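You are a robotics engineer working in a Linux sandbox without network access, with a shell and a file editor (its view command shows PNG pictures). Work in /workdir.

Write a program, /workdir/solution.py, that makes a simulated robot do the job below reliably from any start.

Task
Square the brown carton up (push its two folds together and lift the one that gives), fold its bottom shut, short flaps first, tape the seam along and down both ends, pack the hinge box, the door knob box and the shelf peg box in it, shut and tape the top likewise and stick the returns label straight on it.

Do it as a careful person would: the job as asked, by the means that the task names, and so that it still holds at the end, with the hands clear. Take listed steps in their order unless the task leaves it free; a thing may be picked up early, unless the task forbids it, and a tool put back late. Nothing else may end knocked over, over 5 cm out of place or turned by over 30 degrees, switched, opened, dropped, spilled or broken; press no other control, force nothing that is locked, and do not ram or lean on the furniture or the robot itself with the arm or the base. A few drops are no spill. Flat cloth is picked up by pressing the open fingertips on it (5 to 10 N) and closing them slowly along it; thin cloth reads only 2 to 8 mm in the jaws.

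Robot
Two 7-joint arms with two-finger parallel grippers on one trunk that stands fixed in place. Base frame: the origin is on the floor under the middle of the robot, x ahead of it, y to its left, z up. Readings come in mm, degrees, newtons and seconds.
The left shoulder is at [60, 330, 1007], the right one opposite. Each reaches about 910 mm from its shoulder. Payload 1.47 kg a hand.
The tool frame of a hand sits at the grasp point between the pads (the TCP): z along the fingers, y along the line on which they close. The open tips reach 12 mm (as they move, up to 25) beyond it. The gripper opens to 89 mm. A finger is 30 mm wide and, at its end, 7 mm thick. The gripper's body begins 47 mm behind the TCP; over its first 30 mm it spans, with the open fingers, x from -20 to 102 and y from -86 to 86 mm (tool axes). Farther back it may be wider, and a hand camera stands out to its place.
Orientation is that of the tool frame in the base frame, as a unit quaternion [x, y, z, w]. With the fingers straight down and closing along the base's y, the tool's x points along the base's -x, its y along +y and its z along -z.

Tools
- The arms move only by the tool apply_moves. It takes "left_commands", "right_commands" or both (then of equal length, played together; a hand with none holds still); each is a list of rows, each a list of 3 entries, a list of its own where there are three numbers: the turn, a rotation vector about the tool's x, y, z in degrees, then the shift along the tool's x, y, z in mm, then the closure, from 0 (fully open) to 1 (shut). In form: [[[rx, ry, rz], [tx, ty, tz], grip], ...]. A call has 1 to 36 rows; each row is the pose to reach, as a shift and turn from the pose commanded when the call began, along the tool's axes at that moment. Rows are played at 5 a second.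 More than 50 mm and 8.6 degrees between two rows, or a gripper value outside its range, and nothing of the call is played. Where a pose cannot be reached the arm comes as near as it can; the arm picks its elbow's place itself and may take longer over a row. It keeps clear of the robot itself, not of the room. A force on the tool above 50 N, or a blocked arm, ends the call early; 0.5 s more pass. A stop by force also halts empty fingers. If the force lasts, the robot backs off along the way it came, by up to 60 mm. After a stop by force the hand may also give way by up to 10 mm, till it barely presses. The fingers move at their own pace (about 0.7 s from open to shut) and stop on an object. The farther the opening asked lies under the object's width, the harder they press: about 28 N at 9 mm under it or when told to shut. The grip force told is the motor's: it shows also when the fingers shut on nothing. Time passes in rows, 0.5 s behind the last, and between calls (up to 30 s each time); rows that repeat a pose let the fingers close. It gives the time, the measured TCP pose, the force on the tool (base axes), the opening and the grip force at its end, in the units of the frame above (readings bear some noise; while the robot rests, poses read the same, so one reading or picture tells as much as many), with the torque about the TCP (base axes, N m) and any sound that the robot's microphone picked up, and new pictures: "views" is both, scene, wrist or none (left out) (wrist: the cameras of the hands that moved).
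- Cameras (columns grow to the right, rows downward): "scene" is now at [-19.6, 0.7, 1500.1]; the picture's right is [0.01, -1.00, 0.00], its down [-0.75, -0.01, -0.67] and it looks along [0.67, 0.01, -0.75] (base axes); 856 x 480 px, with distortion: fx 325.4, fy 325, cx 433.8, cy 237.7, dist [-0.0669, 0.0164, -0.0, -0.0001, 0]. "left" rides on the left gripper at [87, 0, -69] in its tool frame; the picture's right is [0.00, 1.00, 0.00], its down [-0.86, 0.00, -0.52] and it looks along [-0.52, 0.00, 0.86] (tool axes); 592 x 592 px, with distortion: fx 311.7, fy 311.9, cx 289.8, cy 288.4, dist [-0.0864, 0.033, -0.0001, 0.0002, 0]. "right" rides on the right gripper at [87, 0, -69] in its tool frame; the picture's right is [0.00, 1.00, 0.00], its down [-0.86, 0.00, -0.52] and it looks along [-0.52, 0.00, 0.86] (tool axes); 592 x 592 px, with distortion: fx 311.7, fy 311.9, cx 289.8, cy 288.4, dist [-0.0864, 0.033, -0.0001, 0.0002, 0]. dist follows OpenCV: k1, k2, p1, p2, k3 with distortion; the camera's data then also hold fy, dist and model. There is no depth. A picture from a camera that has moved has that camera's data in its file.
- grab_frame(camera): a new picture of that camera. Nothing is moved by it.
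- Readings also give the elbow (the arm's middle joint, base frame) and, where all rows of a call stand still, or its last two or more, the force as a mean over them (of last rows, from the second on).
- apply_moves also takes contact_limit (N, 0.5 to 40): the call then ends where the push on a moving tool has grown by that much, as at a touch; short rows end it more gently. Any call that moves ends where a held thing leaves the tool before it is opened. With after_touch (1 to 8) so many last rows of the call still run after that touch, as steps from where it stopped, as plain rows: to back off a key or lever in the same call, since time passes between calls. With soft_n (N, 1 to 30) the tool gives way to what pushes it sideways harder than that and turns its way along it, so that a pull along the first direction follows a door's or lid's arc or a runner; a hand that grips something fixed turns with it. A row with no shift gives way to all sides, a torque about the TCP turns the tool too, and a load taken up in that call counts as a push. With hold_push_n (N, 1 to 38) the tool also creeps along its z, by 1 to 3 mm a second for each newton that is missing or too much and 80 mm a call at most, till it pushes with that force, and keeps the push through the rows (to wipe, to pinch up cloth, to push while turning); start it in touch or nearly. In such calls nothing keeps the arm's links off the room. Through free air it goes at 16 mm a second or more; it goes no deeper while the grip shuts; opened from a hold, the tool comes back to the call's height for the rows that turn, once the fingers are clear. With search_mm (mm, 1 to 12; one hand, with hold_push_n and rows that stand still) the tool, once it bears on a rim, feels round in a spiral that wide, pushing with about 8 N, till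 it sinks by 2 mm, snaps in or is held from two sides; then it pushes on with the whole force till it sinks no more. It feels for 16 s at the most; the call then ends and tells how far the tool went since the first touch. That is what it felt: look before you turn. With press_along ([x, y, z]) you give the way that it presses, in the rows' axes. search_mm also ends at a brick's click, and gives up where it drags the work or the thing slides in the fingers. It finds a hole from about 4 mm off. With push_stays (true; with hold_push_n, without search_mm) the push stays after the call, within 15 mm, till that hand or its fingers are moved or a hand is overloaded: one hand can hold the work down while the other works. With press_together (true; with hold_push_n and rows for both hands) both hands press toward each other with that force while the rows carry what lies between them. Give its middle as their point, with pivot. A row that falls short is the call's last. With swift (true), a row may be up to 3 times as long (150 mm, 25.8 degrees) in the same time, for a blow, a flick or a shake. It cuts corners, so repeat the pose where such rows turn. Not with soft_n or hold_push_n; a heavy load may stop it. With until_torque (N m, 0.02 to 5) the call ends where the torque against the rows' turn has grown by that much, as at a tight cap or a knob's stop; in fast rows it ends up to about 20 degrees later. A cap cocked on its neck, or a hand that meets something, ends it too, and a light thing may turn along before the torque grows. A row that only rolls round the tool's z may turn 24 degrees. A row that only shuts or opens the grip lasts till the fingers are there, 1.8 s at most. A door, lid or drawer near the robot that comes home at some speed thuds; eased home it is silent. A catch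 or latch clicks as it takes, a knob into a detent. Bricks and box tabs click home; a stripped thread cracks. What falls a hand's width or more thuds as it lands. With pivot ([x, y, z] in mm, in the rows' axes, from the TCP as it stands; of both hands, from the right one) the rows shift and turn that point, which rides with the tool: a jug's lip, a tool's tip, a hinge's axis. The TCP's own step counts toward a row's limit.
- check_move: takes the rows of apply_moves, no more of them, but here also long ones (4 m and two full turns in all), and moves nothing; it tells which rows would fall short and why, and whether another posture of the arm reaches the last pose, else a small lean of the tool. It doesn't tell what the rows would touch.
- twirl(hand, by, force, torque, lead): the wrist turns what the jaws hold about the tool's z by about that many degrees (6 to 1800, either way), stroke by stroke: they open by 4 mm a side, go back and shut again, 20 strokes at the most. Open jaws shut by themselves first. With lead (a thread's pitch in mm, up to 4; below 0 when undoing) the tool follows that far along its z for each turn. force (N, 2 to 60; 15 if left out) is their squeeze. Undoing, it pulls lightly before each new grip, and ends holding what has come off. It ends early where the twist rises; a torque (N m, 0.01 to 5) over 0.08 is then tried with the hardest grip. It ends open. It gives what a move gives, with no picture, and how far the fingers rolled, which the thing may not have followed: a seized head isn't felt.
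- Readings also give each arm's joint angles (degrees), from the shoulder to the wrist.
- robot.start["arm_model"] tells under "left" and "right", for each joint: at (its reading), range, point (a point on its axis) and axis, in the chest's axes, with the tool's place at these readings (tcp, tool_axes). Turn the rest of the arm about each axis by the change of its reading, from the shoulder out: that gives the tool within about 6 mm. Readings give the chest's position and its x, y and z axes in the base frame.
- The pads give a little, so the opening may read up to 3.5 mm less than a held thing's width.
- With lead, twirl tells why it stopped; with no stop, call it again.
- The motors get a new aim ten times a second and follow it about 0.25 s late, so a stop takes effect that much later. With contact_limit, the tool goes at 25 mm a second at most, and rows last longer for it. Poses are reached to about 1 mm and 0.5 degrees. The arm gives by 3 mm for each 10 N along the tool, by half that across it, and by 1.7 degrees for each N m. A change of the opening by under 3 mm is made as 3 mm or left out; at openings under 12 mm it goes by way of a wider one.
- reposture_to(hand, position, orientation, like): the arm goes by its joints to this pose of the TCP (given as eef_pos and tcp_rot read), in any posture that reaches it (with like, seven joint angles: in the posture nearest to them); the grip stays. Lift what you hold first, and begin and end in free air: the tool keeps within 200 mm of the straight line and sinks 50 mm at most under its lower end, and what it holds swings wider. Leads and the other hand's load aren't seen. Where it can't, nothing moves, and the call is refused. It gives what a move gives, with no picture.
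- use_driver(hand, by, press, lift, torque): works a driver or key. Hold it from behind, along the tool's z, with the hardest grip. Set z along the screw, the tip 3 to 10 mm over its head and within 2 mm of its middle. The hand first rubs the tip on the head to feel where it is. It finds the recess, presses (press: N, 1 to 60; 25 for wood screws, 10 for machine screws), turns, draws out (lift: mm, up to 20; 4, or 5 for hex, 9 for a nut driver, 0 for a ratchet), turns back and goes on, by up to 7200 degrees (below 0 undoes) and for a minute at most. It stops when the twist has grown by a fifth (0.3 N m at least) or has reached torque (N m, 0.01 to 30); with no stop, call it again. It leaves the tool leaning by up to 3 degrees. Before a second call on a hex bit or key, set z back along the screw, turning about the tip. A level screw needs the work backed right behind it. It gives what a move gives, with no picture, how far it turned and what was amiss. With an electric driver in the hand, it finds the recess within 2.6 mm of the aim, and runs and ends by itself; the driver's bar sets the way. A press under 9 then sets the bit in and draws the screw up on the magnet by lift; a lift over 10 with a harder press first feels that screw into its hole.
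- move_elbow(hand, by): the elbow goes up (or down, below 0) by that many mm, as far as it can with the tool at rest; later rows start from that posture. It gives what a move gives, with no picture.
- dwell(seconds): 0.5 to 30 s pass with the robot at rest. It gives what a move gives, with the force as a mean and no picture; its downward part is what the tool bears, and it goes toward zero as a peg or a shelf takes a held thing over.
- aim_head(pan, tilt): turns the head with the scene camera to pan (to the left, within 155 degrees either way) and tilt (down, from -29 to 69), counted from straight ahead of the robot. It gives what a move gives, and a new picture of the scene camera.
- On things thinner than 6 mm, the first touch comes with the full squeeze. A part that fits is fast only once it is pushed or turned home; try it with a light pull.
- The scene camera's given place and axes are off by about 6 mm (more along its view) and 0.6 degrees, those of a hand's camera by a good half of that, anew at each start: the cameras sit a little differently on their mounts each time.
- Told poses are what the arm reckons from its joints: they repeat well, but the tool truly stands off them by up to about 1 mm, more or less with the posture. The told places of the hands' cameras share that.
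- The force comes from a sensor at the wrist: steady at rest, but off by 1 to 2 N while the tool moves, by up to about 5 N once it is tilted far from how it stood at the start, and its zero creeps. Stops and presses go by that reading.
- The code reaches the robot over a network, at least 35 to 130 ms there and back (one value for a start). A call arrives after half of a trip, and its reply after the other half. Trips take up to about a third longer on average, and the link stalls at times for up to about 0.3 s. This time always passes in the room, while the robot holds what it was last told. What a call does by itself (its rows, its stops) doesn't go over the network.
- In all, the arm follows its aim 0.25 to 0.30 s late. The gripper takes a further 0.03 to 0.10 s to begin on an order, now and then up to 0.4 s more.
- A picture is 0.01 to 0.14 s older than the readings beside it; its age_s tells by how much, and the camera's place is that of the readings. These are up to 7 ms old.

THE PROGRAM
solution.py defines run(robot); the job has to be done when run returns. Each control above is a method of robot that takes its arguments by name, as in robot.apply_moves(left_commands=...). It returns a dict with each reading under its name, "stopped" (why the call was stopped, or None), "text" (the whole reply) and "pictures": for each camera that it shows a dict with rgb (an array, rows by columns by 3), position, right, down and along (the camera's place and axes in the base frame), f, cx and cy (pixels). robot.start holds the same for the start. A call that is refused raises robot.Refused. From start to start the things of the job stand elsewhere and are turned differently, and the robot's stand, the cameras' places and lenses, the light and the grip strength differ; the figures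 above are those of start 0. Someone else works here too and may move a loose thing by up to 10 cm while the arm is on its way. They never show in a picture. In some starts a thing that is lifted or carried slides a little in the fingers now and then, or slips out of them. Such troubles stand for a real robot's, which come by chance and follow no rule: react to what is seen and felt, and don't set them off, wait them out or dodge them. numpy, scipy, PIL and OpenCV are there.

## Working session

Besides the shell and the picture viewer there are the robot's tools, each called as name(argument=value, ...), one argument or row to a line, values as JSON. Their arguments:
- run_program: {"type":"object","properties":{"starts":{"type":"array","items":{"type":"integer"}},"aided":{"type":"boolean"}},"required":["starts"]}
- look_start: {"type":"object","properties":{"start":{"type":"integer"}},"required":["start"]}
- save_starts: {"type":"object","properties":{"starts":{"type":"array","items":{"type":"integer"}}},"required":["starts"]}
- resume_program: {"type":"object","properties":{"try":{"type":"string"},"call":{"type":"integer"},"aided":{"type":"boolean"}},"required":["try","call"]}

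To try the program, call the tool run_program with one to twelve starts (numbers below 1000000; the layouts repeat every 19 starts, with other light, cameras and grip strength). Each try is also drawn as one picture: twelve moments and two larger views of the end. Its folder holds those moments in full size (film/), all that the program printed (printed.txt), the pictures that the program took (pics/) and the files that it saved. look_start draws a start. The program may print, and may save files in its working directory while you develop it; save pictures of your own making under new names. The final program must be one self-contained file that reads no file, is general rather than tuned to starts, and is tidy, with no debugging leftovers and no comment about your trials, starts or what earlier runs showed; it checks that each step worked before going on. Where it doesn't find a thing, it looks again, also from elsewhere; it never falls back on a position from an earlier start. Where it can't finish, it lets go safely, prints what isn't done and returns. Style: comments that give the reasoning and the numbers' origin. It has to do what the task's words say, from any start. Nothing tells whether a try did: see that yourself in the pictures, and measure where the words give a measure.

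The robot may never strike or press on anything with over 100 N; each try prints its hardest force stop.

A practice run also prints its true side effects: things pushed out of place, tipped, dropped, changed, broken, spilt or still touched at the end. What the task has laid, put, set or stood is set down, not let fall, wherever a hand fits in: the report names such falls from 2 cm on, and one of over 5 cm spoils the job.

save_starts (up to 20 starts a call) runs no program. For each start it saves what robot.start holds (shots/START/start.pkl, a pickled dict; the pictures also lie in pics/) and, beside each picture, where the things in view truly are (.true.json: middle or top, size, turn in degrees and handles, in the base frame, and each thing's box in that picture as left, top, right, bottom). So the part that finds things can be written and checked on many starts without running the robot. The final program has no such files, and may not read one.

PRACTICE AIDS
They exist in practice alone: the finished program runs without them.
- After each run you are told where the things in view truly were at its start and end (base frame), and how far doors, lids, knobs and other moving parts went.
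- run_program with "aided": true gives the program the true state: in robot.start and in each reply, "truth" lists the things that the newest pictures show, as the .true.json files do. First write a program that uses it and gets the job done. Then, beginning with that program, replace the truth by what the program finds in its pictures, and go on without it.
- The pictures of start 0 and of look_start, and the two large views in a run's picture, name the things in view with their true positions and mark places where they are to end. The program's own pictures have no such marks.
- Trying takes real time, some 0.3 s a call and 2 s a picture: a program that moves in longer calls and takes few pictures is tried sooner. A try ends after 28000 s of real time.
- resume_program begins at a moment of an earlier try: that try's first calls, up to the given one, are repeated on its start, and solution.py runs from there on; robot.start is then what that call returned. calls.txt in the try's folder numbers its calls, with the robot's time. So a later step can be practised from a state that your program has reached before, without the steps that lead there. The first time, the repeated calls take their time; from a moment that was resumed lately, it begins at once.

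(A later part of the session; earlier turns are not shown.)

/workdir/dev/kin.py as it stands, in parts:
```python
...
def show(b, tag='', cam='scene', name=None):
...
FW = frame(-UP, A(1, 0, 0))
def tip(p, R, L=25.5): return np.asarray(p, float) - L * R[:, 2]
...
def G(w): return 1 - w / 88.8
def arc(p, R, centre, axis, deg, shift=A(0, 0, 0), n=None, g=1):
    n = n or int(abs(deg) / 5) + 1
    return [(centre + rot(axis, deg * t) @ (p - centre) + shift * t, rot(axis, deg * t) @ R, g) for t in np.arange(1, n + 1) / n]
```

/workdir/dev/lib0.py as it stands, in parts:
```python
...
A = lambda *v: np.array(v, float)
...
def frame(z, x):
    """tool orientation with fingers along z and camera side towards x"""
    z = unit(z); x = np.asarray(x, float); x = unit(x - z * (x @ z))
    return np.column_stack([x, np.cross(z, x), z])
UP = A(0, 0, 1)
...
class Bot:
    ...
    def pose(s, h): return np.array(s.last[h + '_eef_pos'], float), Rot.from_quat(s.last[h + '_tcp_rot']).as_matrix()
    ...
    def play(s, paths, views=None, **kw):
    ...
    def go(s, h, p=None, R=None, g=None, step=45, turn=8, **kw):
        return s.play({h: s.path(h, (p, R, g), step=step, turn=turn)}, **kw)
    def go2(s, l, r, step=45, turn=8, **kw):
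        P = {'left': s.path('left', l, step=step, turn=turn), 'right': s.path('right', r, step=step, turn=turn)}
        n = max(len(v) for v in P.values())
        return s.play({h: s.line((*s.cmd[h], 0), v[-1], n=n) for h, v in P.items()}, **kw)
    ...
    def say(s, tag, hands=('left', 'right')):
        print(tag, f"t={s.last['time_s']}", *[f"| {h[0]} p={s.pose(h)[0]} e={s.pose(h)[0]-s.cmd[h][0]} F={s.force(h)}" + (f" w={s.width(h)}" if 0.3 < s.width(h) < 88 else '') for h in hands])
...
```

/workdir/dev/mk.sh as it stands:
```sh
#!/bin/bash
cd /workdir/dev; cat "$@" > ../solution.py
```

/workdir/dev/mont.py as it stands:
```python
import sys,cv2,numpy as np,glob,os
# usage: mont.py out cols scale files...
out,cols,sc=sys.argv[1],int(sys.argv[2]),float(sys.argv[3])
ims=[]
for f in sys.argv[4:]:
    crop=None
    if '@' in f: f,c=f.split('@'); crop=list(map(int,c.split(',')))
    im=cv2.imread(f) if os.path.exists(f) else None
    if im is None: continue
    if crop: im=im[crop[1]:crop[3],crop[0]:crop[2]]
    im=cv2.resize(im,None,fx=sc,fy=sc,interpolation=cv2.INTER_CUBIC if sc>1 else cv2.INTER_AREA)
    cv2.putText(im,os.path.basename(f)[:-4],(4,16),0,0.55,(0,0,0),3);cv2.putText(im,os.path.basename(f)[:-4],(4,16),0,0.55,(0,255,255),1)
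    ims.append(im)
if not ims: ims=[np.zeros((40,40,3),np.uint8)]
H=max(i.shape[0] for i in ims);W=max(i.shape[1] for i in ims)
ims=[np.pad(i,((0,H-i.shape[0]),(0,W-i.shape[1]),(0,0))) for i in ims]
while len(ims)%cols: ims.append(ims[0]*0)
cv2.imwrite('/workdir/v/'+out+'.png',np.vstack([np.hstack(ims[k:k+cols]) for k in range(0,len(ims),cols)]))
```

View /workdir/v/a.png

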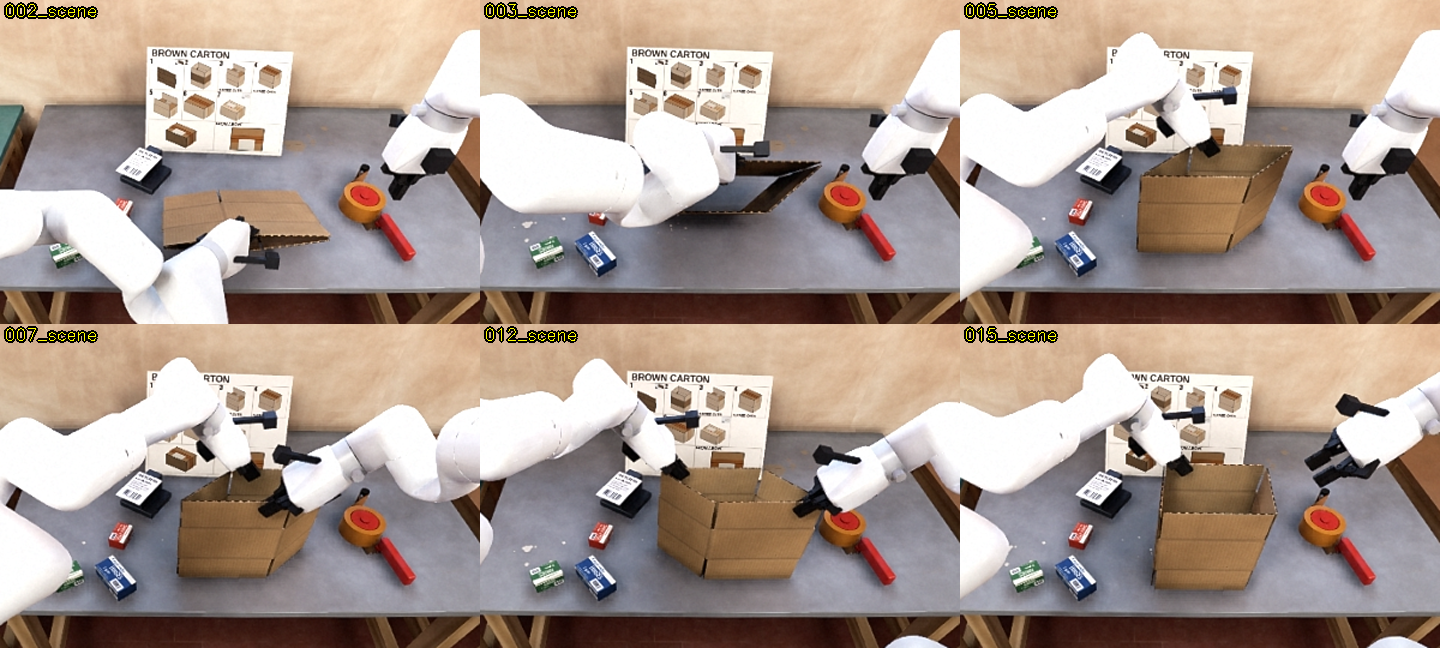

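View /workdir/start0/pics/000_scene.png

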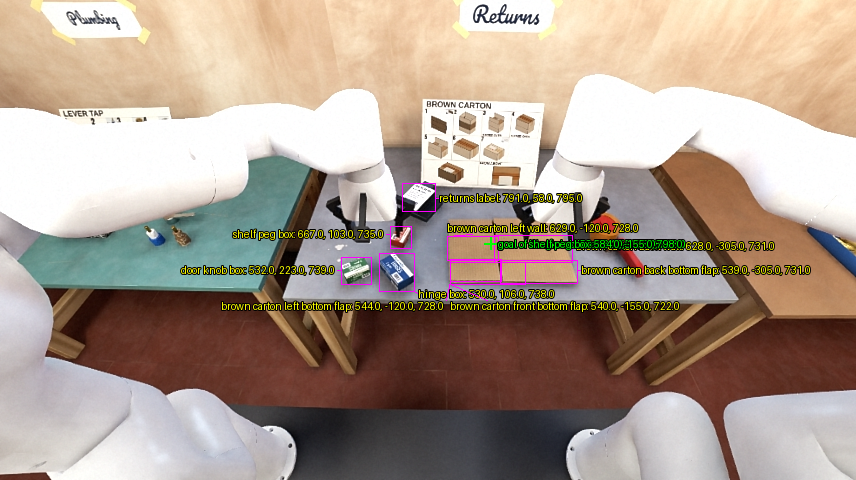

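```bash
cd /workdir; ls v runs/019_start0 runs/019_start0/pics | head -100; tail -5 runs/019_start0/calls.txt; cat shots/0/pics/*scene*.true.json | python3 -c "
import json,sys
d=json.load(sys.stdin)
for t in (d if isinstance(d,list) else d.get('things',d)): print(t)" | cut -c1-330
```

```text
runs/019_start0:
001_left.pkl
001_left.png
002_scene.pkl
002_scene.png
003_scene.pkl
003_scene.png
004_scene.pkl
004_scene.png
005_scene.pkl
005_scene.png
006_right.pkl
006_right.png
007_scene.pkl
007_scene.png
008_scene.pkl
008_scene.png
009_scene.pkl
009_scene.png
010_scene.pkl
010_scene.png
011_scene.pkl
011_scene.png
012_scene.pkl
012_scene.png
013_scene.pkl
013_scene.png
014_scene.pkl
014_scene.png
015_scene.pkl
015_scene.png
calls.txt
film
film.png
log.txt
pics
printed.txt
solution.py

runs/019_start0/pics:
046_left.json
046_left.png
051_scene.json
051_scene.png
053_scene.json
053_scene.png
055_scene.json
055_scene.png
057_scene.json
057_scene.png
059_right.json
059_right.png
065_scene.json
065_scene.png
067_scene.json
067_scene.png
069_scene.json
069_scene.png
071_scene.json
071_scene.png
073_scene.json
073_scene.png
075_scene.json
075_scene.png
077_scene.json
077_scene.png
079_scene.json
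079_scene.png
083_scene.json
083_scene.png

v:
a.png
b.png
card.png
ov0.png
ov18.png
ov9.png
66 93.7 s grab_frame
67 95.0 s apply_moves
68 95.8 s apply_moves
69 97.2 s apply_moves
70 97.3 s grab_frame
{'name': 'brown carton', 'centre': [629.0, -155.0, 722.0], 'size': [220.0, 101.0, 4.0], 'yaw': -90.0, 'tilt': 0, 'foot_top_z': [720.0, 723.0]}
{'name': 'hinge box', 'centre': [530.0, 106.0, 738.0], 'size': [100.0, 52.0, 36.0], 'yaw': -142.0, 'tilt': 0, 'foot_top_z': [720.0, 756.0], 'box': [379, 253, 414, 291]}
{'name': 'brown carton inside', 'top': [584.0, -155.0, 798.0], 'size': [208.0, 138.0], 'yaw': -90.0}
{'name': 'door knob box', 'centre': [532.0, 223.0, 739.0], 'size': [70.0, 45.0, 38.0], 'yaw': 119.0, 'tilt': 0, 'foot_top_z': [720.0, 758.0], 'box': [341, 257, 371, 284]}
{'name': 'shelf peg box', 'centre': [667.0, 103.0, 735.0], 'size': [65.0, 42.0, 30.0], 'yaw': 161.0, 'tilt': 0, 'foot_top_z': [720.0, 750.0], 'box': [390, 226, 411, 248]}
{'name': 'returns label', 'centre': [791.0, 58.0, 795.0], 'size': [76.0, 114.0, 0.0], 'yaw': -121.0, 'tilt': 0, 'foot_top_z': [794.0, 796.0], 'box': [402, 183, 435, 211]}
{'name': 'brown carton back bottom flap', 'centre': [539.0, -305.0, 731.0], 'handles': [[510.0, -340.0, 731.0]], 'moves': 'turns', 'axis': [0.0, -1.0, 0.0], 'pivot': [578.0, -305.0, 731.0], 'now': 0.0, 'shut_open': [90.0, 0.0], 'box': [500, 260, 577, 283]}
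{'name': 'brown carton front bottom flap', 'centre': [540.0, -155.0, 722.0], 'handles': [[510.0, -119.0, 722.0]], 'moves': 'turns', 'axis': [0.0, 1.0, 0.0], 'pivot': [578.0, -155.0, 722.0], 'now': 0.0, 'shut_open': [90.0, 0.0], 'box': [450, 262, 525, 284]}
{'name': 'brown carton left bottom flap', 'centre': [544.0, -120.0, 728.0], 'handles': [[514.0, -144.0, 729.0]], 'moves': 'turns', 'axis': [0.0, -1.0, 0.03], 'pivot': [582.0, -120.0, 728.0], 'now': 0.0, 'shut_open': [90.0, 0.0], 'box': [450, 259, 501, 281]}
{'name': 'brown carton back wall', 'centre': [628.0, -305.0, 731.0], 'moves': 'turns', 'axis': [-1.0, 0.0, 0.0], 'pivot': [628.0, -415.0, 729.0], 'now': 178.0, 'shut_open': [90.0, 0.0], 'box': [494, 235, 572, 262]}
{'name': 'brown carton left wall', 'centre': [629.0, -120.0, 728.0], 'moves': 'turns', 'axis': [-1.0, 0.0, 0.0], 'pivot': [628.0, -195.0, 729.0], 'now': 2.0, 'shut_open': [90.0, 0.0], 'box': [447, 236, 498, 260]}
```

View /workdir/v/card.png

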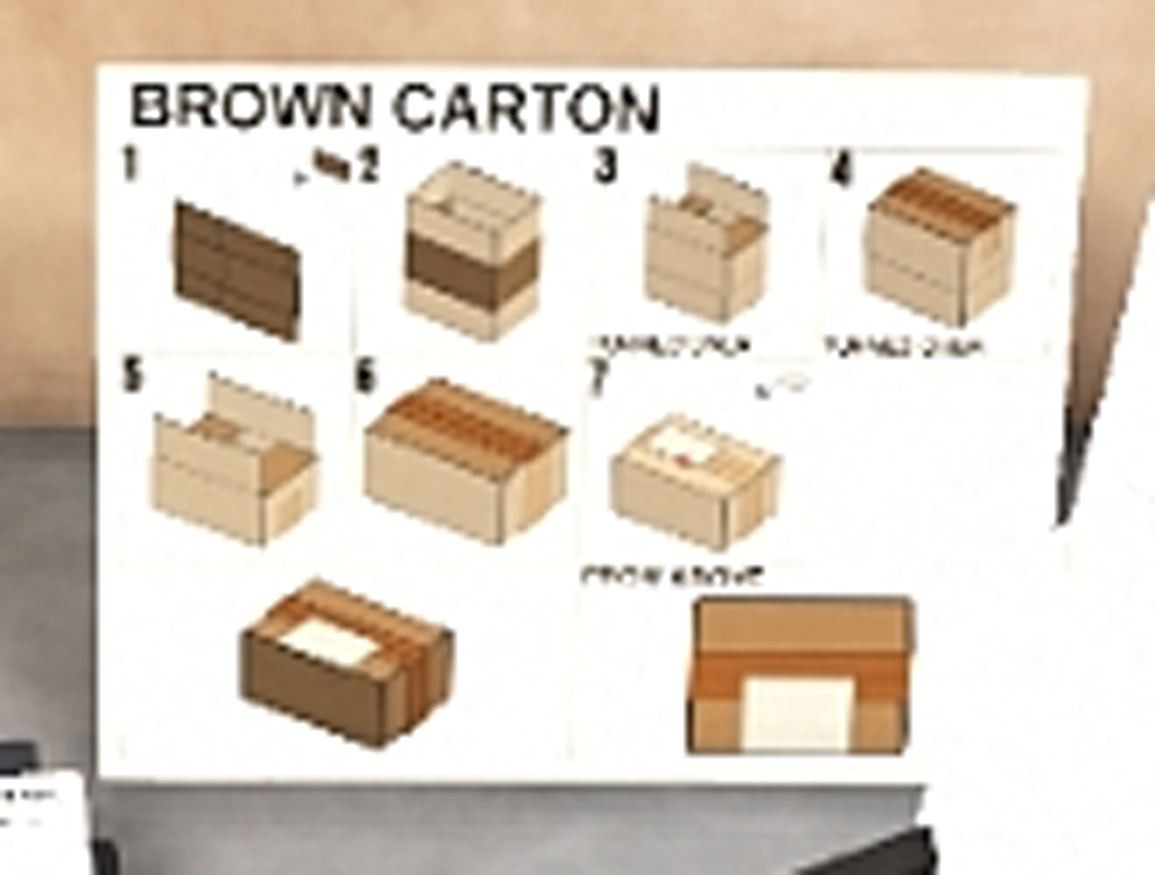

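```bash
cd /workdir; cat runs/019_start0/log.txt | cut -c1-200; cat runs/019_start0/printed.txt | head; head -3 runs/019_start0/calls.txt; python3 -c "
import pickle
p,t=pickle.load(open('runs/019_start0/015_scene.pkl','rb'))
for x in t: print({k:v for k,v in x.items() if k!='box'})"
```

```text
(array([  42.5,   71.6,   17.6,   96.2,    9.3,  -79.8, -108.5]), np.float64(0.0815976937214572))
[  12.9   39.9   54.8  128.1   30.9  -57.6 -114.9]
at t=61.6 | l p=[ 507.3 -190.4  821.9] e=[-0.7 -0.4  0.9] F=[0.3 0.5 0. ] w=36.0
[  22.2   63.2   43.5  109.1   17.5  -59.9 -115.6]
pinch t=63.8 | l p=[ 508.  -189.9  842.1] e=[0.  0.1 1.1] F=[-0.4  0.5  0.2] w=3.6
     [2] C [611, -117, 764] y-90 t21; th=9.5; b:L0 R-0 F0 B-7; t:L-2 F2 B-0
     [3] C [592, -150, 818] y-90 t49; th=41.2; b:L0 R-0 F0 B-1; t:L-1 R1 F1 B-0
[  50.1   30.    -1.5   95.4   60.6    2.9 -114.7]
     [4] C [549, -152, 848] y-90 t88; th=41.3; b:L0 R-0 F0 B-1; t:L-1 F1 B-0
[ 37.7  56.1 -10.8  43.   45.9  64.5 -71.1]
down t=71.1 | l p=[ 649.8 -189.9  971.5] e=[-0.2  0.1  7.5] F=[-0.8  0.1  6.8] w=3.6
     [5] C [549, -150, 847] y-90 t90; th=40.6; b:L0 R-0 F0 B0; t:L-1 F2 B-0
[ -27.5    8.7   23.1  115.9   45.7   68.3 -116.7]
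pinch t=79.7 | l p=[ 649.4 -190.2  971.3] e=[-0.6 -0.2  7.3] F=[-1.2  0.9  6.4] w=3.6 | r p=[ 546.9 -222.   964.3] e=[0.9 0.  0.3] F=[ 1.  -0.8  0.3] w=3.6
     [7] C [546, -152, 847] y-90 t90; th=41.5; b:L0 R-0 F-0 B0; t:R1 F1 B-0
th 60 t=81.7 | l p=[ 656.8 -175.   971.2] e=[-2.1 -3.2  7.2] F=[-1.8 -3.1  6.4] w=3.6 | r p=[ 525.6 -240.1  964.6] e=[0.3 0.1 0.6] F=[1.  0.9 2.2] w=3.6
     [8] C [525, -170, 847] y-90 t90; th=58.4; b:L0 R-0 F-0 B-0; t:R1 F2 B2
th 90 t=83.7 | l p=[ 663.5 -137.8  971.3] e=[-1.4 -3.5  7.3] F=[ 0.1 -4.3  6.6] w=3.6 | r p=[ 511.8 -277.6  964.4] e=[0.5 0.1 0.4] F=[0.  1.8 2.2] w=3.6
     [9] C [511, -207, 847] y-90 t90; th=87.9; b:L0 R-0 F0 B0; t:R1 F2 B2
th 110 t=85.6 | l p=[ 661.6 -112.8  971. ] e=[-0.6 -4.2  7. ] F=[-0.1 -4.4  7.5] w=3.6 | r p=[ 517.4 -302.5  964.4] e=[-0.2  0.9  0.4] F=[-0.4  2.3  1. ] w=3.6
     [10] C [516, -233, 847] y-90 t90; th=107.3; b:L0 R-0 F0 B1; t:L-1 R1 F1
th 125 t=87.6 | l p=[657.4 -94.7 971.2] e=[ 0.6 -3.5  7.2] F=[-0.2 -3.4  7.4] w=3.6 | r p=[ 530.6 -320.9  964.5] e=[ 0.4 -0.1  0.5] F=[-0.5  1.8  0.3] w=3.6
     [11] C [529, -251, 847] y-90 t90; th=122.4; b:L0 R-0 F0 B1; t:L-1 R1 F-0
th 140 t=89.6 | l p=[650.6 -80.  970.9] e=[ 1.8 -3.2  6.9] F=[ 2.3 -4.9  6.9] w=3.6 | r p=[ 548.7 -333.4  964.4] e=[-0.1  1.8  0.4] F=[-2.6  3.1  1.8] w=3.6
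     [12] C [546, -263, 846] y-89 t90; th=135; b:L0 R-1 F1 B1; t:L-1 R1 F-2
th 115 t=91.6 | l p=[ 661.8 -101.2  970.9] e=[1.1 1.4 6.9] F=[-2.3  2.6  7.9] w=3.6 | r p=[ 521.8 -308.8  964.3] e=[0.7 0.6 0.3] F=[1.4 1.7 0.3] w=3.6
     [13] C [521, -238, 847] y-90 t90; th=115; b:L0 R-1 F-0 B0; t:L-1 R1 F-0
th 90 t=93.6 | l p=[ 665.8 -132.6  971. ] e=[0.9 1.7 7. ] F=[-2.3  3.7  7.8] w=3.6 | r p=[ 511.9 -277.5  964.4] e=[0.6 0.2 0.4] F=[0.9 0.5 0.2] w=3.6
     [14] C [512, -207, 847] y-90 t90; th=90.3; b:L0 R-1 F-0 B-0; t:R1 F-0 B2
     [15] C [513, -190, 847] y-90 t90; th=83.9; b:L0 R-1 F-0 B0; t:L-1 F-0 B2
1 1.8 s apply_moves
2 5.6 s reposture_to
3 8.2 s apply_moves
{'name': 'brown carton', 'centre': [513.0, -190.0, 847.0], 'size': [220.0, 101.0, 4.0], 'yaw': -90.0, 'tilt': 90, 'foot_top_z': [797.0, 898.0]}
{'name': 'hinge box', 'centre': [530.0, 106.0, 738.0], 'size': [100.0, 52.0, 36.0], 'yaw': -142.0, 'tilt': 0, 'foot_top_z': [720.0, 756.0]}
{'name': 'brown carton inside', 'top': [590.0, -191.0, 891.0], 'size': [208.0, 138.0], 'yaw': -90.0}
{'name': 'door knob box', 'centre': [532.0, 223.0, 739.0], 'size': [70.0, 45.0, 38.0], 'yaw': 119.0, 'tilt': 0, 'foot_top_z': [720.0, 758.0]}
{'name': 'shelf peg box', 'centre': [667.0, 103.0, 735.0], 'size': [65.0, 42.0, 30.0], 'yaw': 161.0, 'tilt': 0, 'foot_top_z': [720.0, 750.0]}
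{'name': 'returns label', 'centre': [791.0, 58.0, 795.0], 'size': [76.0, 114.0, 0.0], 'yaw': -121.0, 'tilt': 0, 'foot_top_z': [794.0, 796.0]}
{'name': 'brown carton back bottom flap', 'centre': [666.0, -207.0, 935.0], 'handles': [[666.0, -243.0, 965.0]], 'moves': 'turns', 'axis': [-0.01, -1.0, 0.0], 'pivot': [666.0, -207.0, 897.0], 'now': 0.3, 'shut_open': [90.0, 0.0]}
{'name': 'brown carton left bottom flap', 'centre': [591.0, -87.0, 932.0], 'handles': [[615.0, -90.0, 961.0]], 'moves': 'turns', 'axis': [0.99, -0.11, 0.0], 'pivot': [591.0, -87.0, 894.0], 'now': 0.0, 'shut_open': [90.0, 0.0]}
{'name': 'brown carton back wall', 'centre': [666.0, -207.0, 846.0], 'moves': 'turns', 'axis': [0.0, 0.0, 1.0], 'pivot': [663.0, -317.0, 846.0], 'now': 96.1, 'shut_open': [90.0, 0.0]}
{'name': 'brown carton right bottom flap', 'centre': [588.0, -311.0, 932.0], 'handles': [[565.0, -309.0, 962.0]], 'moves': 'turns', 'axis': [-0.99, 0.11, 0.0], 'pivot': [588.0, -310.0, 894.0], 'now': -1.4, 'shut_open': [90.0, 0.0]}
{'name': 'brown carton left wall', 'centre': [590.0, -87.0, 847.0], 'moves': 'turns', 'axis': [0.0, 0.0, 1.0], 'pivot': [665.0, -97.0, 846.0], 'now': 83.9, 'shut_open': [90.0, 0.0]}
{'name': 'brown carton front bottom flap', 'centre': [513.0, -190.0, 936.0], 'handles': [[514.0, -154.0, 966.0]], 'moves': 'turns', 'axis': [0.01, 1.0, 0.0], 'pivot': [513.0, -190.0, 898.0], 'now': -0.1, 'shut_open': [90.0, 0.0]}
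{'name': 'brown carton back top flap', 'centre': [664.0, -207.0, 758.0], 'handles': [[663.0, -207.0, 728.0]], 'moves': 'turns', 'axis': [0.01, 1.0, 0.0], 'pivot': [665.0, -207.0, 796.0], 'now': 1.5, 'shut_open': [90.0, 0.0]}
{'name': 'brown carton left top flap', 'centre': [590.0, -86.0, 762.0], 'handles': [[590.0, -85.0, 732.0]], 'moves': 'turns', 'axis': [-0.99, 0.11, 0.0], 'pivot': [590.0, -87.0, 800.0], 'now': -1.3, 'shut_open': [90.0, 0.0]}
{'name': 'brown carton right wall', 'centre': [588.0, -310.0, 847.0], 'moves': 'turns', 'axis': [0.0, 0.0, 1.0], 'pivot': [514.0, -300.0, 847.0], 'now': 83.9, 'shut_open': [90.0, 0.0]}
{'name': 'brown carton front top flap', 'centre': [512.0, -190.0, 758.0], 'handles': [[512.0, -190.0, 729.0]], 'moves': 'turns', 'axis': [-0.01, -1.0, 0.0], 'pivot': [513.0, -190.0, 797.0], 'now': -0.4, 'shut_open': [90.0, 0.0]}
```

```bash
cd /workdir/dev; cat > e7.py <<'E'
def carton(b):
    T = {t['name']: t for t in b.truth}
    t = T['brown carton inside']; return A(*t['top']), t['yaw']
def run(robot):
    b = Bot(robot)
    b.go('left', b.cmd['left'][0] + A(0, 0, 6)); b.cmd['left'] = b.pose('left')
    pl, Rl = b.cmd['left']; pr, RR = b.cmd['right']
    def shear(th):
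        t, t0 = np.radians(th), np.radians(90)
        d = 150 * A(np.sin(t) - np.sin(t0), np.cos(t0) - np.cos(t), 0)
        return (pl + d * A(.3, .5, 0), Rl, 1), (pr - d * A(.7, .5, 0), RR, 1)
    cur = 90
    for th in (147, 90):
        w = [shear(t) for t in np.linspace(cur, th, 12)[1:]]; cur = th
        b.play({'left': [x[0] for x in w], 'right': [x[1] for x in w]}); b.say(f'th {th}'); show(b)
    b.go('right', g=G(40)); b.go('right', pr + A(0, -150, 150)); show(b)
    b.go('right', A(500, -450, 1050), FW)
    c, yaw = carton(b); c[2] = 0
    goal = A(580, -150, 0)
    b.go('left', pl + A(0, 0, 6))
    b.play({'left': arc(*b.cmd['left'], c, UP, 90, goal - c)})
    b.go('left', b.cmd['left'][0] - A(0, 0, 6)); b.say('spun'); show(b); print(carton(b), b.q('left'))
    c, yaw = carton(b)
    # short flaps: hinge 894, the finger follows an arc of 60 mm
    for sgn in (-1, 1):
        out = A(sgn, 0, 0); hinge = A(c[0], c[1] - 15, 894) + out * 107
        R = frame(A(0, .3, -1), A(0, -1, 0))
        def at(phi, r=58, off=8):
            t = np.radians(phi)
            along = UP * np.cos(t) - out * np.sin(t); nrm = out * np.cos(t) + UP * np.sin(t)
            return tip(hinge + r * along + out * off * np.cos(t) + 2 * nrm, R)
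        b.go('right', at(-20) + A(0, 0, 70), R, 1); print(b.q('right'))
        b.go('right', at(-20), step=20)
        for a0, a1 in ((-20, 45), (45, 90), (90, 143)):
            b.play({'right': [(at(a), R, 1) for a in np.linspace(a0, a1, 8)[1:]]}); b.say(f'phi {a1}'); show(b)
        b.go('right', b.cmd['right'][0] + A(0, 0, 160)); show(b)
E
./mk.sh lib0.py kin.py e7.py; grep -n "" ../runs/019_start0/calls.txt | sed -n 60,70p
```

```text
60:60 87.8 s grab_frame
61:61 89.6 s apply_moves
62:62 89.7 s grab_frame
63:63 91.6 s apply_moves
64:64 91.7 s grab_frame
65:65 93.6 s apply_moves
66:66 93.7 s grab_frame
67:67 95.0 s apply_moves
68:68 95.8 s apply_moves
69:69 97.2 s apply_moves
70:70 97.3 s grab_frame
```

resume_program(
  try="019_start0",
  call=66,
  aided=true,
)

```text
start 0: the program ran to its end; ended at 141 s after 33 calls; force stops 1, the hardest at 66 N; side effects: returns back bottom is still touched; picture: runs/020_start0/film.png
truly, at the start (base frame, mm): brown carton middle [629.0, -155.0, 722.0], turned -90.0 degrees; hinge box middle [530.0, 106.0, 738.0], turned -142.0 degrees; brown carton inside top [584.0, -155.0, 798.0], turned -90.0 degrees; door knob box middle [532.0, 223.0, 739.0], turned 119.0 degrees; shelf peg box middle [667.0, 103.0, 735.0], turned 161.0 degrees; returns label middle [791.0, 58.0, 795.0], turned -121.0 degrees; brown carton back bottom flap middle [539.0, -305.0, 731.0], turned to 0.0 degrees (shut 90.0, open 0.0); brown carton front bottom flap middle [540.0, -155.0, 722.0], turned to 0.0 degrees (shut 90.0, open 0.0); brown carton left bottom flap middle [544.0, -120.0, 728.0], turned to 0.0 degrees (shut 90.0, open 0.0); brown carton back wall middle [628.0, -305.0, 731.0], turned to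 178.0 degrees (shut 90.0, open 0.0); brown carton left wall middle [629.0, -120.0, 728.0], turned to 2.0 degrees (shut 90.0, open 0.0)
truly, at the end (base frame, mm): brown carton middle [586.0, -225.0, 847.0], turned 0.0 degrees; brown carton inside top [586.0, -148.0, 891.0], turned 0.0 degrees; returns label middle [791.0, 58.0, 795.0], turned -121.0 degrees; brown carton back bottom flap middle [592.0, -71.0, 935.0], turned to -0.5 degrees (shut 90.0, open 0.0); brown carton left bottom flap middle [478.0, -148.0, 932.0], turned to 1.1 degrees (shut 90.0, open 0.0); brown carton front bottom flap middle [586.0, -226.0, 936.0], turned to -1.3 degrees (shut 90.0, open 0.0); brown carton right bottom flap middle [666.0, -147.0, 909.0], turned to 66.8 degrees (shut 90.0, open 0.0); brown carton back wall middle [592.0, -72.0, 846.0], turned to 92.6 degrees (shut 90.0, open 0.0); brown carton left wall middle [477.0, -149.0, 847.0], turned to 87.4 degrees (shut 90.0, open 0.0); brown carton right wall middle [701.0, -148.0, 847.0], turned to 87.4 degrees (shut 90.0, open 0.0); brown carton back top flap middle [592.0, -73.0, 758.0], turned to 1.3 degrees (shut 90.0, open 0.0); brown carton left top flap middle [476.0, -149.0, 762.0], turned to -1.3 degrees (shut 90.0, open 0.0); brown carton front top flap middle [586.0, -225.0, 758.0], turned to 1.0 degrees (shut 90.0, open 0.0); brown carton right top flap middle [701.0, -149.0, 762.0], turned to 0.5 degrees (shut 90.0, open 0.0); label feeder middle [813.0, 45.0, 757.0], turned -121.0 degrees; carton leaflet middle [1021.0, -165.0, 853.0], turned -93.0 degrees
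truly, parts that move: brown carton back bottom flap turns from 90 (shut) to 0 (open) degrees: 0 at the start, -6.9 to 1.5 on the way, -0.5 at the end; brown carton front bottom flap turns from 90 (shut) to 0 (open) degrees: 0 at the start, -7.1 to 1.6 on the way, -1.3 at the end; brown carton left bottom flap turns from 90 (shut) to 0 (open) degrees: 0 at the start, 0 to 6.2 on the way, 1.1 at the end; brown carton back wall turns from 90 (shut) to 0 (open) degrees: 178 at the start, 45 to 178 on the way, 92.6 at the end; brown carton left wall turns from 90 (shut) to 0 (open) degrees: 2 at the start, 2 to 135 on the way, 87.4 at the end; brown carton right wall turns from 90 (shut) to 0 (open) degrees: 38.5 at the start, 9.5 to 135 on the way, 87.4 at the end; brown carton left top flap turns from 90 (shut) to 0 (open) degrees: 0 at the start, -1.6 to 0 on the way, -1.3 at the end; brown carton back top flap turns from 90 (shut) to 0 (open) degrees: 0 at the start, -1.6 to 2.1 on the way, 1.3 at the end
```

```bash
cd /workdir/dev; ./L 200; cd ../runs/020_start0; python3 ../../dev/mont.py a 4 1.1 $(ls 0*_scene.png | sed 's/$/@330,90,650,330/')
```

```text
runs/020_start0
th 147 t=97.4 | l p=[645.7 -74.5 970.9] e=[ 1.1 -4.  -0.2] F=[  5.2 -10.3   1.3] w=4.8 | r p=[ 557.1 -332.7  964.2] e=[-2.5  7.7 -0.2] F=[-6.2  9.7  3.5] w=4.5
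     [1] C [550, -262, 846] y-86 t90; th=135; b:L0 R-2 F2 B2; t:L-1 R1 F-0
th 90 t=100.4 | l p=[ 665.5 -131.5  971. ] e=[ 0.4  1.9 -0.1] F=[-0.9  1.1  4.2] w=3.6 | r p=[ 511.9 -278.1  964.3] e=[ 0.1 -0.6 -0.1] F=[0.2 0.4 0.2] w=3.6
     [2] C [511, -207, 847] y-90 t90; th=90.7; b:L0 R-2 F0 B-0; t:R0 F1 B0
     [3] C [511, -199, 847] y-90 t90; th=87.4; b:L0 R-2 F0 B-0; t:L-1 F1 B0
spun t=116.2 | l p=[514.7 -73.8 971.5] e=[ 0.3 -0.9  0.4] F=[0.3 0.1 2.4] w=3.6 | r p=[ 501.  -449.7 1050.6] e=[1.  0.3 0.6] F=[0.4 0.3 0.1] w=39.9
     [4] C [572, -227, 847] y0 t90; th=83.6; b:L0 R-2 F0 B0; t:L-1 F1 B0
(array([ 572., -150.,  891.]), 0.0) [117.4  39.9 -78.5 114.9  19.1  28.5  37.2]
[-37.9 -25.7  42.9 123.3  34.4  78.   84.2]
phi 45 t=122.9 | l p=[514.9 -73.7 971.5] e=[ 0.5 -0.8  0.4] F=[ 1.9 -0.2  2.8] w=3.6 | r p=[ 498.2 -172.6  960.9] e=[-0.7 -0.3  0. ] F=[-1.   0.   0.9]
     [5] C [637, -220, 847] y0 t90; th=108.2; b:L6 R-2 F0 B0; t:L-1 R0 F1 B0
phi 90 t=125.1 | l p=[516.8 -70.8 971.4] e=[2.4 2.1 0.3] F=[7.3 0.7 0.9] w=3.6 | r p=[ 523.6 -169.7  938.4] e=[ 0.6  2.6 18. ] F=[-20.3  -1.8  40.1]
     [6] C [672, -202, 846] y0 t90; th=122.4; b:L6 R-1 F0 B-1; t:L-1 R0 F-2 B1
STOP stopped in row 2 (right hand): the force on the tool passed its limit at 66 N (the reading
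phi 143 t=126.2 | l p=[517.7 -71.3 971.4] e=[3.3 1.6 0.3] F=[1.8 0.3 1.3] w=3.6 | r p=[ 526.  -170.2  938.1] e=[0. 0. 0.] F=[-0.8 -0.4  2.3]
     [7] C [679, -197, 846] y1 t90; th=124.3; b:L4 R-1 F0 B-0; t:L-1 R0 F0 B1
     [8] C [587, -225, 847] y0 t90; th=87.3; b:L1 R-1 F0 B-0; t:L-1 F0 B1
[-10.7  48.6  44.5  44.6 -15.9  90.1 110.1]
phi 45 t=133.9 | l p=[515.4 -71.6 971.4] e=[1.  1.3 0.3] F=[-6.   2.3  4.2] w=3.9 | r p=[ 649.6 -175.9  968.3] e=[ 4.5 -3.6  7.4] F=[10.6 -0.8  7.5] w=0.9
     [9] C [571, -229, 846] y-1 t90; th=83.5; b:L1 R43 F0 B-3; t:L-1 R0 B-0
phi 90 t=136.1 | l p=[512.7 -70.  971.5] e=[-1.7  2.9  0.4] F=[-12.1   7.2   6.3] w=4.5 | r p=[ 629.7 -178.7  940.1] e=[ 8.7 -6.4 19.7] F=[ 8.8 -6.5 24.8] w=1.2
     [10] C [571, -228, 846] y-3 t90; th=86.9; b:L1 R73 F0 B-1; t:R0 F3 B-2
phi 143 t=138.3 | l p=[516.9 -71.6 971.2] e=[2.5 1.3 0.1] F=[-0.4 -0.8  2.6] w=3.6 | r p=[ 633.6 -171.3  875.6] e=[-2.5  1.   2.3] F=[-1.8  1.7  4.6]
     [11] C [581, -227, 846] y-1 t90; th=86.7; b:L1 R130 F-7 B-1; t:R0 F1 B1
     [12] C [586, -225, 847] y0 t90; th=87.4; b:L1 R67 F-1 B-0; t:L-1 F1 B1
```

View /workdir/v/a.png

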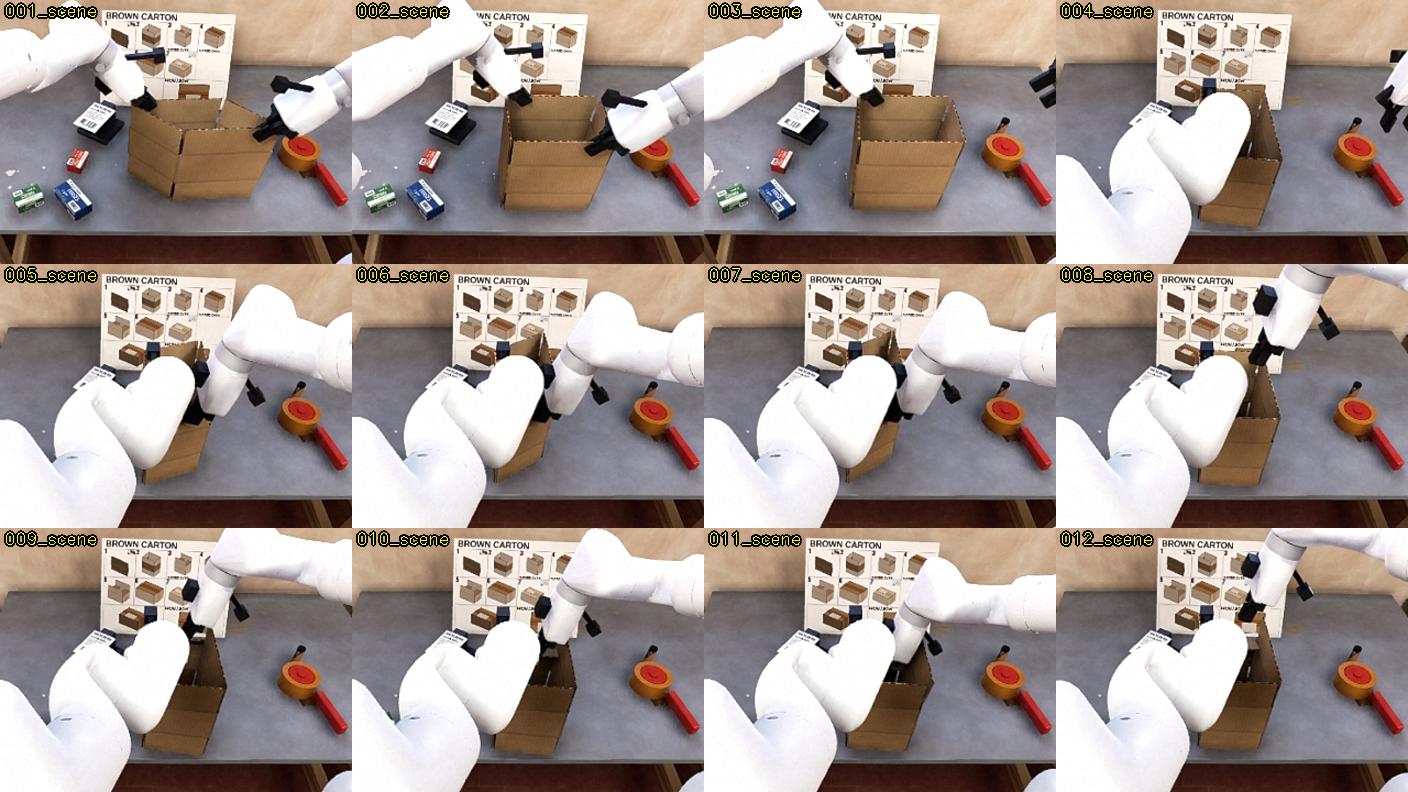

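```bash
cd /workdir/dev; sed -n 66,78p ../runs/020_start0/calls.txt; cat >> kin.py <<'E'
def carton(b):
    T = {t['name']: t for t in b.truth}
    t = T['brown carton inside']; return A(*t['top']), t['yaw']
def flap_pose(hinge, out, phi, r, lam):
    """shut fingers, camera outward, on the outer face of a flap folded by phi"""
    t, l = np.radians(phi), np.radians(lam)
    along = UP * np.cos(t) - out * np.sin(t); nrm = out * np.cos(t) + UP * np.sin(t)
    R = frame(-UP * np.cos(l) - out * np.sin(l), out)
    return tip(hinge + r * along + nrm * (2 + 13 * abs(nrm @ R[:, 0])), R), R, 1
E
cat > e8.py <<'E'
def run(robot):
    b = Bot(robot); b.grip['right'] = G(40)
    b.go('left', g=G(36)); b.go('left', b.cmd['left'][0] + A(0, 60, 100)); show(b)
    c, yaw = carton(b); print(c, yaw)
    out = {'left': A(0, 1, 0), 'right': A(0, -1, 0)}
    hinge = {h: A(c[0], c[1], 894) + out[h] * 112 for h in out}
    at = lambda h, a: flap_pose(hinge[h], out[h], a, 56, 20)
    b.go2((A(560, 50, 1080), FW, 1), (A(560, -420, 1080), FW, 1))
    b.go2(*[(at(h, -20)[0] + A(0, 0, 70), at(h, -20)[1]) for h in out]); print(b.q('left'), b.q('right'))
    b.go2(*[at(h, -20) for h in out], step=20)
    for a0, a1 in ((-20, 10), (10, 30), (30, 60), (60, 90), (90, 115), (115, 135), (135, 145), (145, 100), (100, 80)):
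        b.play({h: [at(h, a) for a in np.linspace(a0, a1, 6)[1:]] for h in out}, contact_limit=15); b.say(f'phi {a1}'); show(b)
    b.go2(*[(b.cmd[h][0] + A(0, 0, 160) + 40 * out[h],) for h in out]); show(b)
E
./mk.sh lib0.py kin.py e8.py
```

```text
66 93.7 s grab_frame
67 94.5 s apply_moves
68 97.4 s apply_moves
69 97.5 s grab_frame
70 100.4 s apply_moves
71 100.6 s grab_frame
72 101.8 s apply_moves
73 104.2 s apply_moves
74 104.3 s grab_frame
75 108.5 s apply_moves
76 110.1 s apply_moves
77 115.4 s apply_moves
78 116.2 s apply_moves
```

resume_program(
  try="020_start0",
  call=74,
  aided=true,
)

```text
start 0: the program ran to its end; ended at 139 s after 26 calls; force stops 0; side effects: none; picture: runs/021_start0/film.png
truly, at the start (base frame, mm): brown carton middle [629.0, -155.0, 722.0], turned -90.0 degrees; hinge box middle [530.0, 106.0, 738.0], turned -142.0 degrees; brown carton inside top [584.0, -155.0, 798.0], turned -90.0 degrees; door knob box middle [532.0, 223.0, 739.0], turned 119.0 degrees; shelf peg box middle [667.0, 103.0, 735.0], turned 161.0 degrees; returns label middle [791.0, 58.0, 795.0], turned -121.0 degrees; brown carton back bottom flap middle [539.0, -305.0, 731.0], turned to 0.0 degrees (shut 90.0, open 0.0); brown carton front bottom flap middle [540.0, -155.0, 722.0], turned to 0.0 degrees (shut 90.0, open 0.0); brown carton left bottom flap middle [544.0, -120.0, 728.0], turned to 0.0 degrees (shut 90.0, open 0.0); brown carton back wall middle [628.0, -305.0, 731.0], turned to 178.0 degrees (shut 90.0, open 0.0); brown carton left wall middle [629.0, -120.0, 728.0], turned to 2.0 degrees (shut 90.0, open 0.0)
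truly, at the end (base frame, mm): brown carton middle [511.0, -198.0, 846.0], turned -90.0 degrees; hinge box middle [530.0, 106.0, 738.0], turned -142.0 degrees; brown carton inside top [588.0, -199.0, 891.0], turned -90.0 degrees; door knob box middle [532.0, 223.0, 739.0], turned 119.0 degrees; shelf peg box middle [667.0, 103.0, 735.0], turned 161.0 degrees; returns label middle [791.0, 58.0, 795.0], turned -121.0 degrees; brown carton left bottom flap middle [587.0, -126.0, 902.0], turned to 76.8 degrees (shut 90.0, open 0.0); brown carton right bottom flap middle [589.0, -275.0, 902.0], turned to 77.3 degrees (shut 90.0, open 0.0); brown carton front bottom flap middle [511.0, -198.0, 935.0], turned to 0.1 degrees (shut 90.0, open 0.0); brown carton back bottom flap middle [665.0, -204.0, 935.0], turned to -0.2 degrees (shut 90.0, open 0.0); brown carton right wall middle [587.0, -313.0, 846.0], turned to 88.2 degrees (shut 90.0, open 0.0); brown carton left wall middle [589.0, -89.0, 846.0], turned to 88.2 degrees (shut 90.0, open 0.0); brown carton back wall middle [665.0, -204.0, 846.0], turned to 91.8 degrees (shut 90.0, open 0.0); brown carton right top flap middle [587.0, -312.0, 762.0], turned to 0.5 degrees (shut 90.0, open 0.0); brown carton left top flap middle [589.0, -88.0, 762.0], turned to -1.3 degrees (shut 90.0, open 0.0); brown carton front top flap middle [512.0, -198.0, 758.0], turned to 1.4 degrees (shut 90.0, open 0.0)
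truly, parts that move: brown carton back bottom flap turns from 90 (shut) to 0 (open) degrees: 0 at the start, -0.2 to 1.5 on the way, -0.2 at the end; brown carton front bottom flap turns from 90 (shut) to 0 (open) degrees: 0 at the start, -0.1 to 1.6 on the way, 0.1 at the end; brown carton left bottom flap turns from 90 (shut) to 0 (open) degrees: 0 at the start, 0 to 142.2 on the way, 76.8 at the end; brown carton back wall turns from 90 (shut) to 0 (open) degrees: 178 at the start, 45 to 178 on the way, 91.8 at the end; brown carton left wall turns from 90 (shut) to 0 (open) degrees: 2 at the start, 2 to 135 on the way, 88.2 at the end; brown carton right bottom flap turns from 90 (shut) to 0 (open) degrees: -1.4 at the start, -2.1 to 143.6 on the way, 77.3 at the end; brown carton right wall turns from 90 (shut) to 0 (open) degrees: 90.3 at the start, 87.2 to 135 on the way, 88.2 at the end; brown carton front top flap turns from 90 (shut) to 0 (open) degrees: -0.4 at the start, -0.4 to 1.8 on the way, 1.4 at the end
```

```bash
cd /workdir/dev; cat > M <<'E'
#!/bin/bash
# M cols scale crop [pattern]
cd /workdir; cd $(ls -d runs/* | tail -1); python3 ../../dev/mont.py a $1 $2 $(ls ${4:-0*_scene.png} | sed "s/\$/${3:+@$3}/")
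E
chmod +x M; ./L 200; ./M 4 1.1 330,90,650,330
```

```text
runs/021_start0
     [1] C [511, -199, 846] y-90 t90; th=87.3; b:L0 R-2 F0 B-0; t:L-1 F1 B0
[ 588. -199.  891.] -90.0
[ 57.9  32.2 -41.6  73.1  40.4  76.6 104.2] [-23.1  12.1  13.4  92.5  17.3  79.7  76.5]
phi 10 t=119.8 | l p=[587.5 -75.6 973.6] e=[-0.5 -0.7 -1.8] F=[-0.8  3.2 -0.3] | r p=[ 587.4 -325.5  975.7] e=[-0.6 -2.4  0.3] F=[ 0.6 -2.9  0.3]
     [2] C [511, -197, 848] y-91 t90; th=87.2; b:L10 R10 F0 B-0; t:L-1 R0 F1
phi 30 t=121.5 | l p=[588.  -97.9 971. ] e=[ 0.  -0.6 -0.6] F=[-0.8  3.9  0.4] | r p=[ 588.2 -304.3  972.5] e=[ 0.2 -3.6  0.9] F=[ 0.4 -4.   0.4]
     [3] C [512, -198, 846] y-90 t90; th=88.4; b:L29 R28 F0 B-0; t:L-1 R0 F1
phi 60 t=123.8 | l p=[ 587.7 -126.2  950. ] e=[-0.3 -1.6  0.4] F=[-0.6  2.9  2.4] | r p=[ 587.8 -275.2  951.9] e=[-0.2 -1.8  2.3] F=[ 0.7 -1.9  2.3]
     [4] C [512, -198, 846] y-90 t90; th=88.4; b:L58 R58 F0 B-0; t:L-1 R0 F2
phi 90 t=125.7 | l p=[ 587.8 -136.6  925.8] e=[-0.2 -2.3  1.4] F=[-1.3  1.7  3.8] | r p=[ 588.1 -265.2  927.6] e=[ 0.1 -1.5  3.2] F=[ 1.8 -1.1  4.4]
     [5] C [512, -198, 846] y-90 t90; th=88.5; b:L85 R85 F0 B-0; t:L-1 R0 F1
phi 115 t=127.5 | l p=[ 587.9 -137.3  906.4] e=[-0.1 -3.5  2. ] F=[ 1.2 -1.   4.3] | r p=[ 587.7 -264.2  906.9] e=[-0.3  0.   2.5] F=[-0.2 -0.5  4.4]
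     [6] C [511, -198, 846] y-90 t90; th=88.5; b:L111 R112 F0 B-0; t:L-1 R0 F2
phi 135 t=129.3 | l p=[ 587.5 -132.3  889.5] e=[-0.5 -4.7  1.4] F=[ 0.1 -1.1  3.6] | r p=[ 587.5 -269.1  889.7] e=[-0.5  1.3  1.6] F=[0.7 0.9 3.4]
     [7] C [511, -198, 846] y-90 t90; th=88.5; b:L132 R133 F0 B-0; t:L-1 R0 F2
phi 145 t=131.1 | l p=[ 587.2 -127.2  881.5] e=[-0.8 -4.9  1.1] F=[-0.5 -1.9  3.2] | r p=[ 587.3 -274.3  881.1] e=[-0.7  1.4  0.7] F=[1.6 2.  2.1]
     [8] C [512, -198, 846] y-90 t90; th=88.5; b:L142 R144 F0 B-0; t:L-1 R0 F2
phi 100 t=134.2 | l p=[ 587.1 -137.8  915.2] e=[-0.9 -2.9 -1.4] F=[-0.3  0.1  1.6] | r p=[ 588.4 -263.8  917.3] e=[ 0.4 -0.7  0.7] F=[-0.5  0.2  1.2]
     [9] C [511, -198, 846] y-90 t90; th=88.2; b:L100 R99 F0 B-0; t:L-1 R0 F1
phi 80 t=136.8 | l p=[ 587.  -135.5  930.9] e=[-1.  -2.8 -1. ] F=[-0.1 -0.3  0.9] | r p=[ 588.2 -265.9  931.7] e=[ 0.2 -0.6 -0.2] F=[-0.1  0.   0.3]
     [10] C [511, -198, 846] y-90 t90; th=88.2; b:L79 R80 F0 B-0; t:L-1 R0 F1
     [11] C [511, -198, 846] y-90 t90; th=88.2; b:L77 R77 F0 B-0; t:L-1 R0 F1
```

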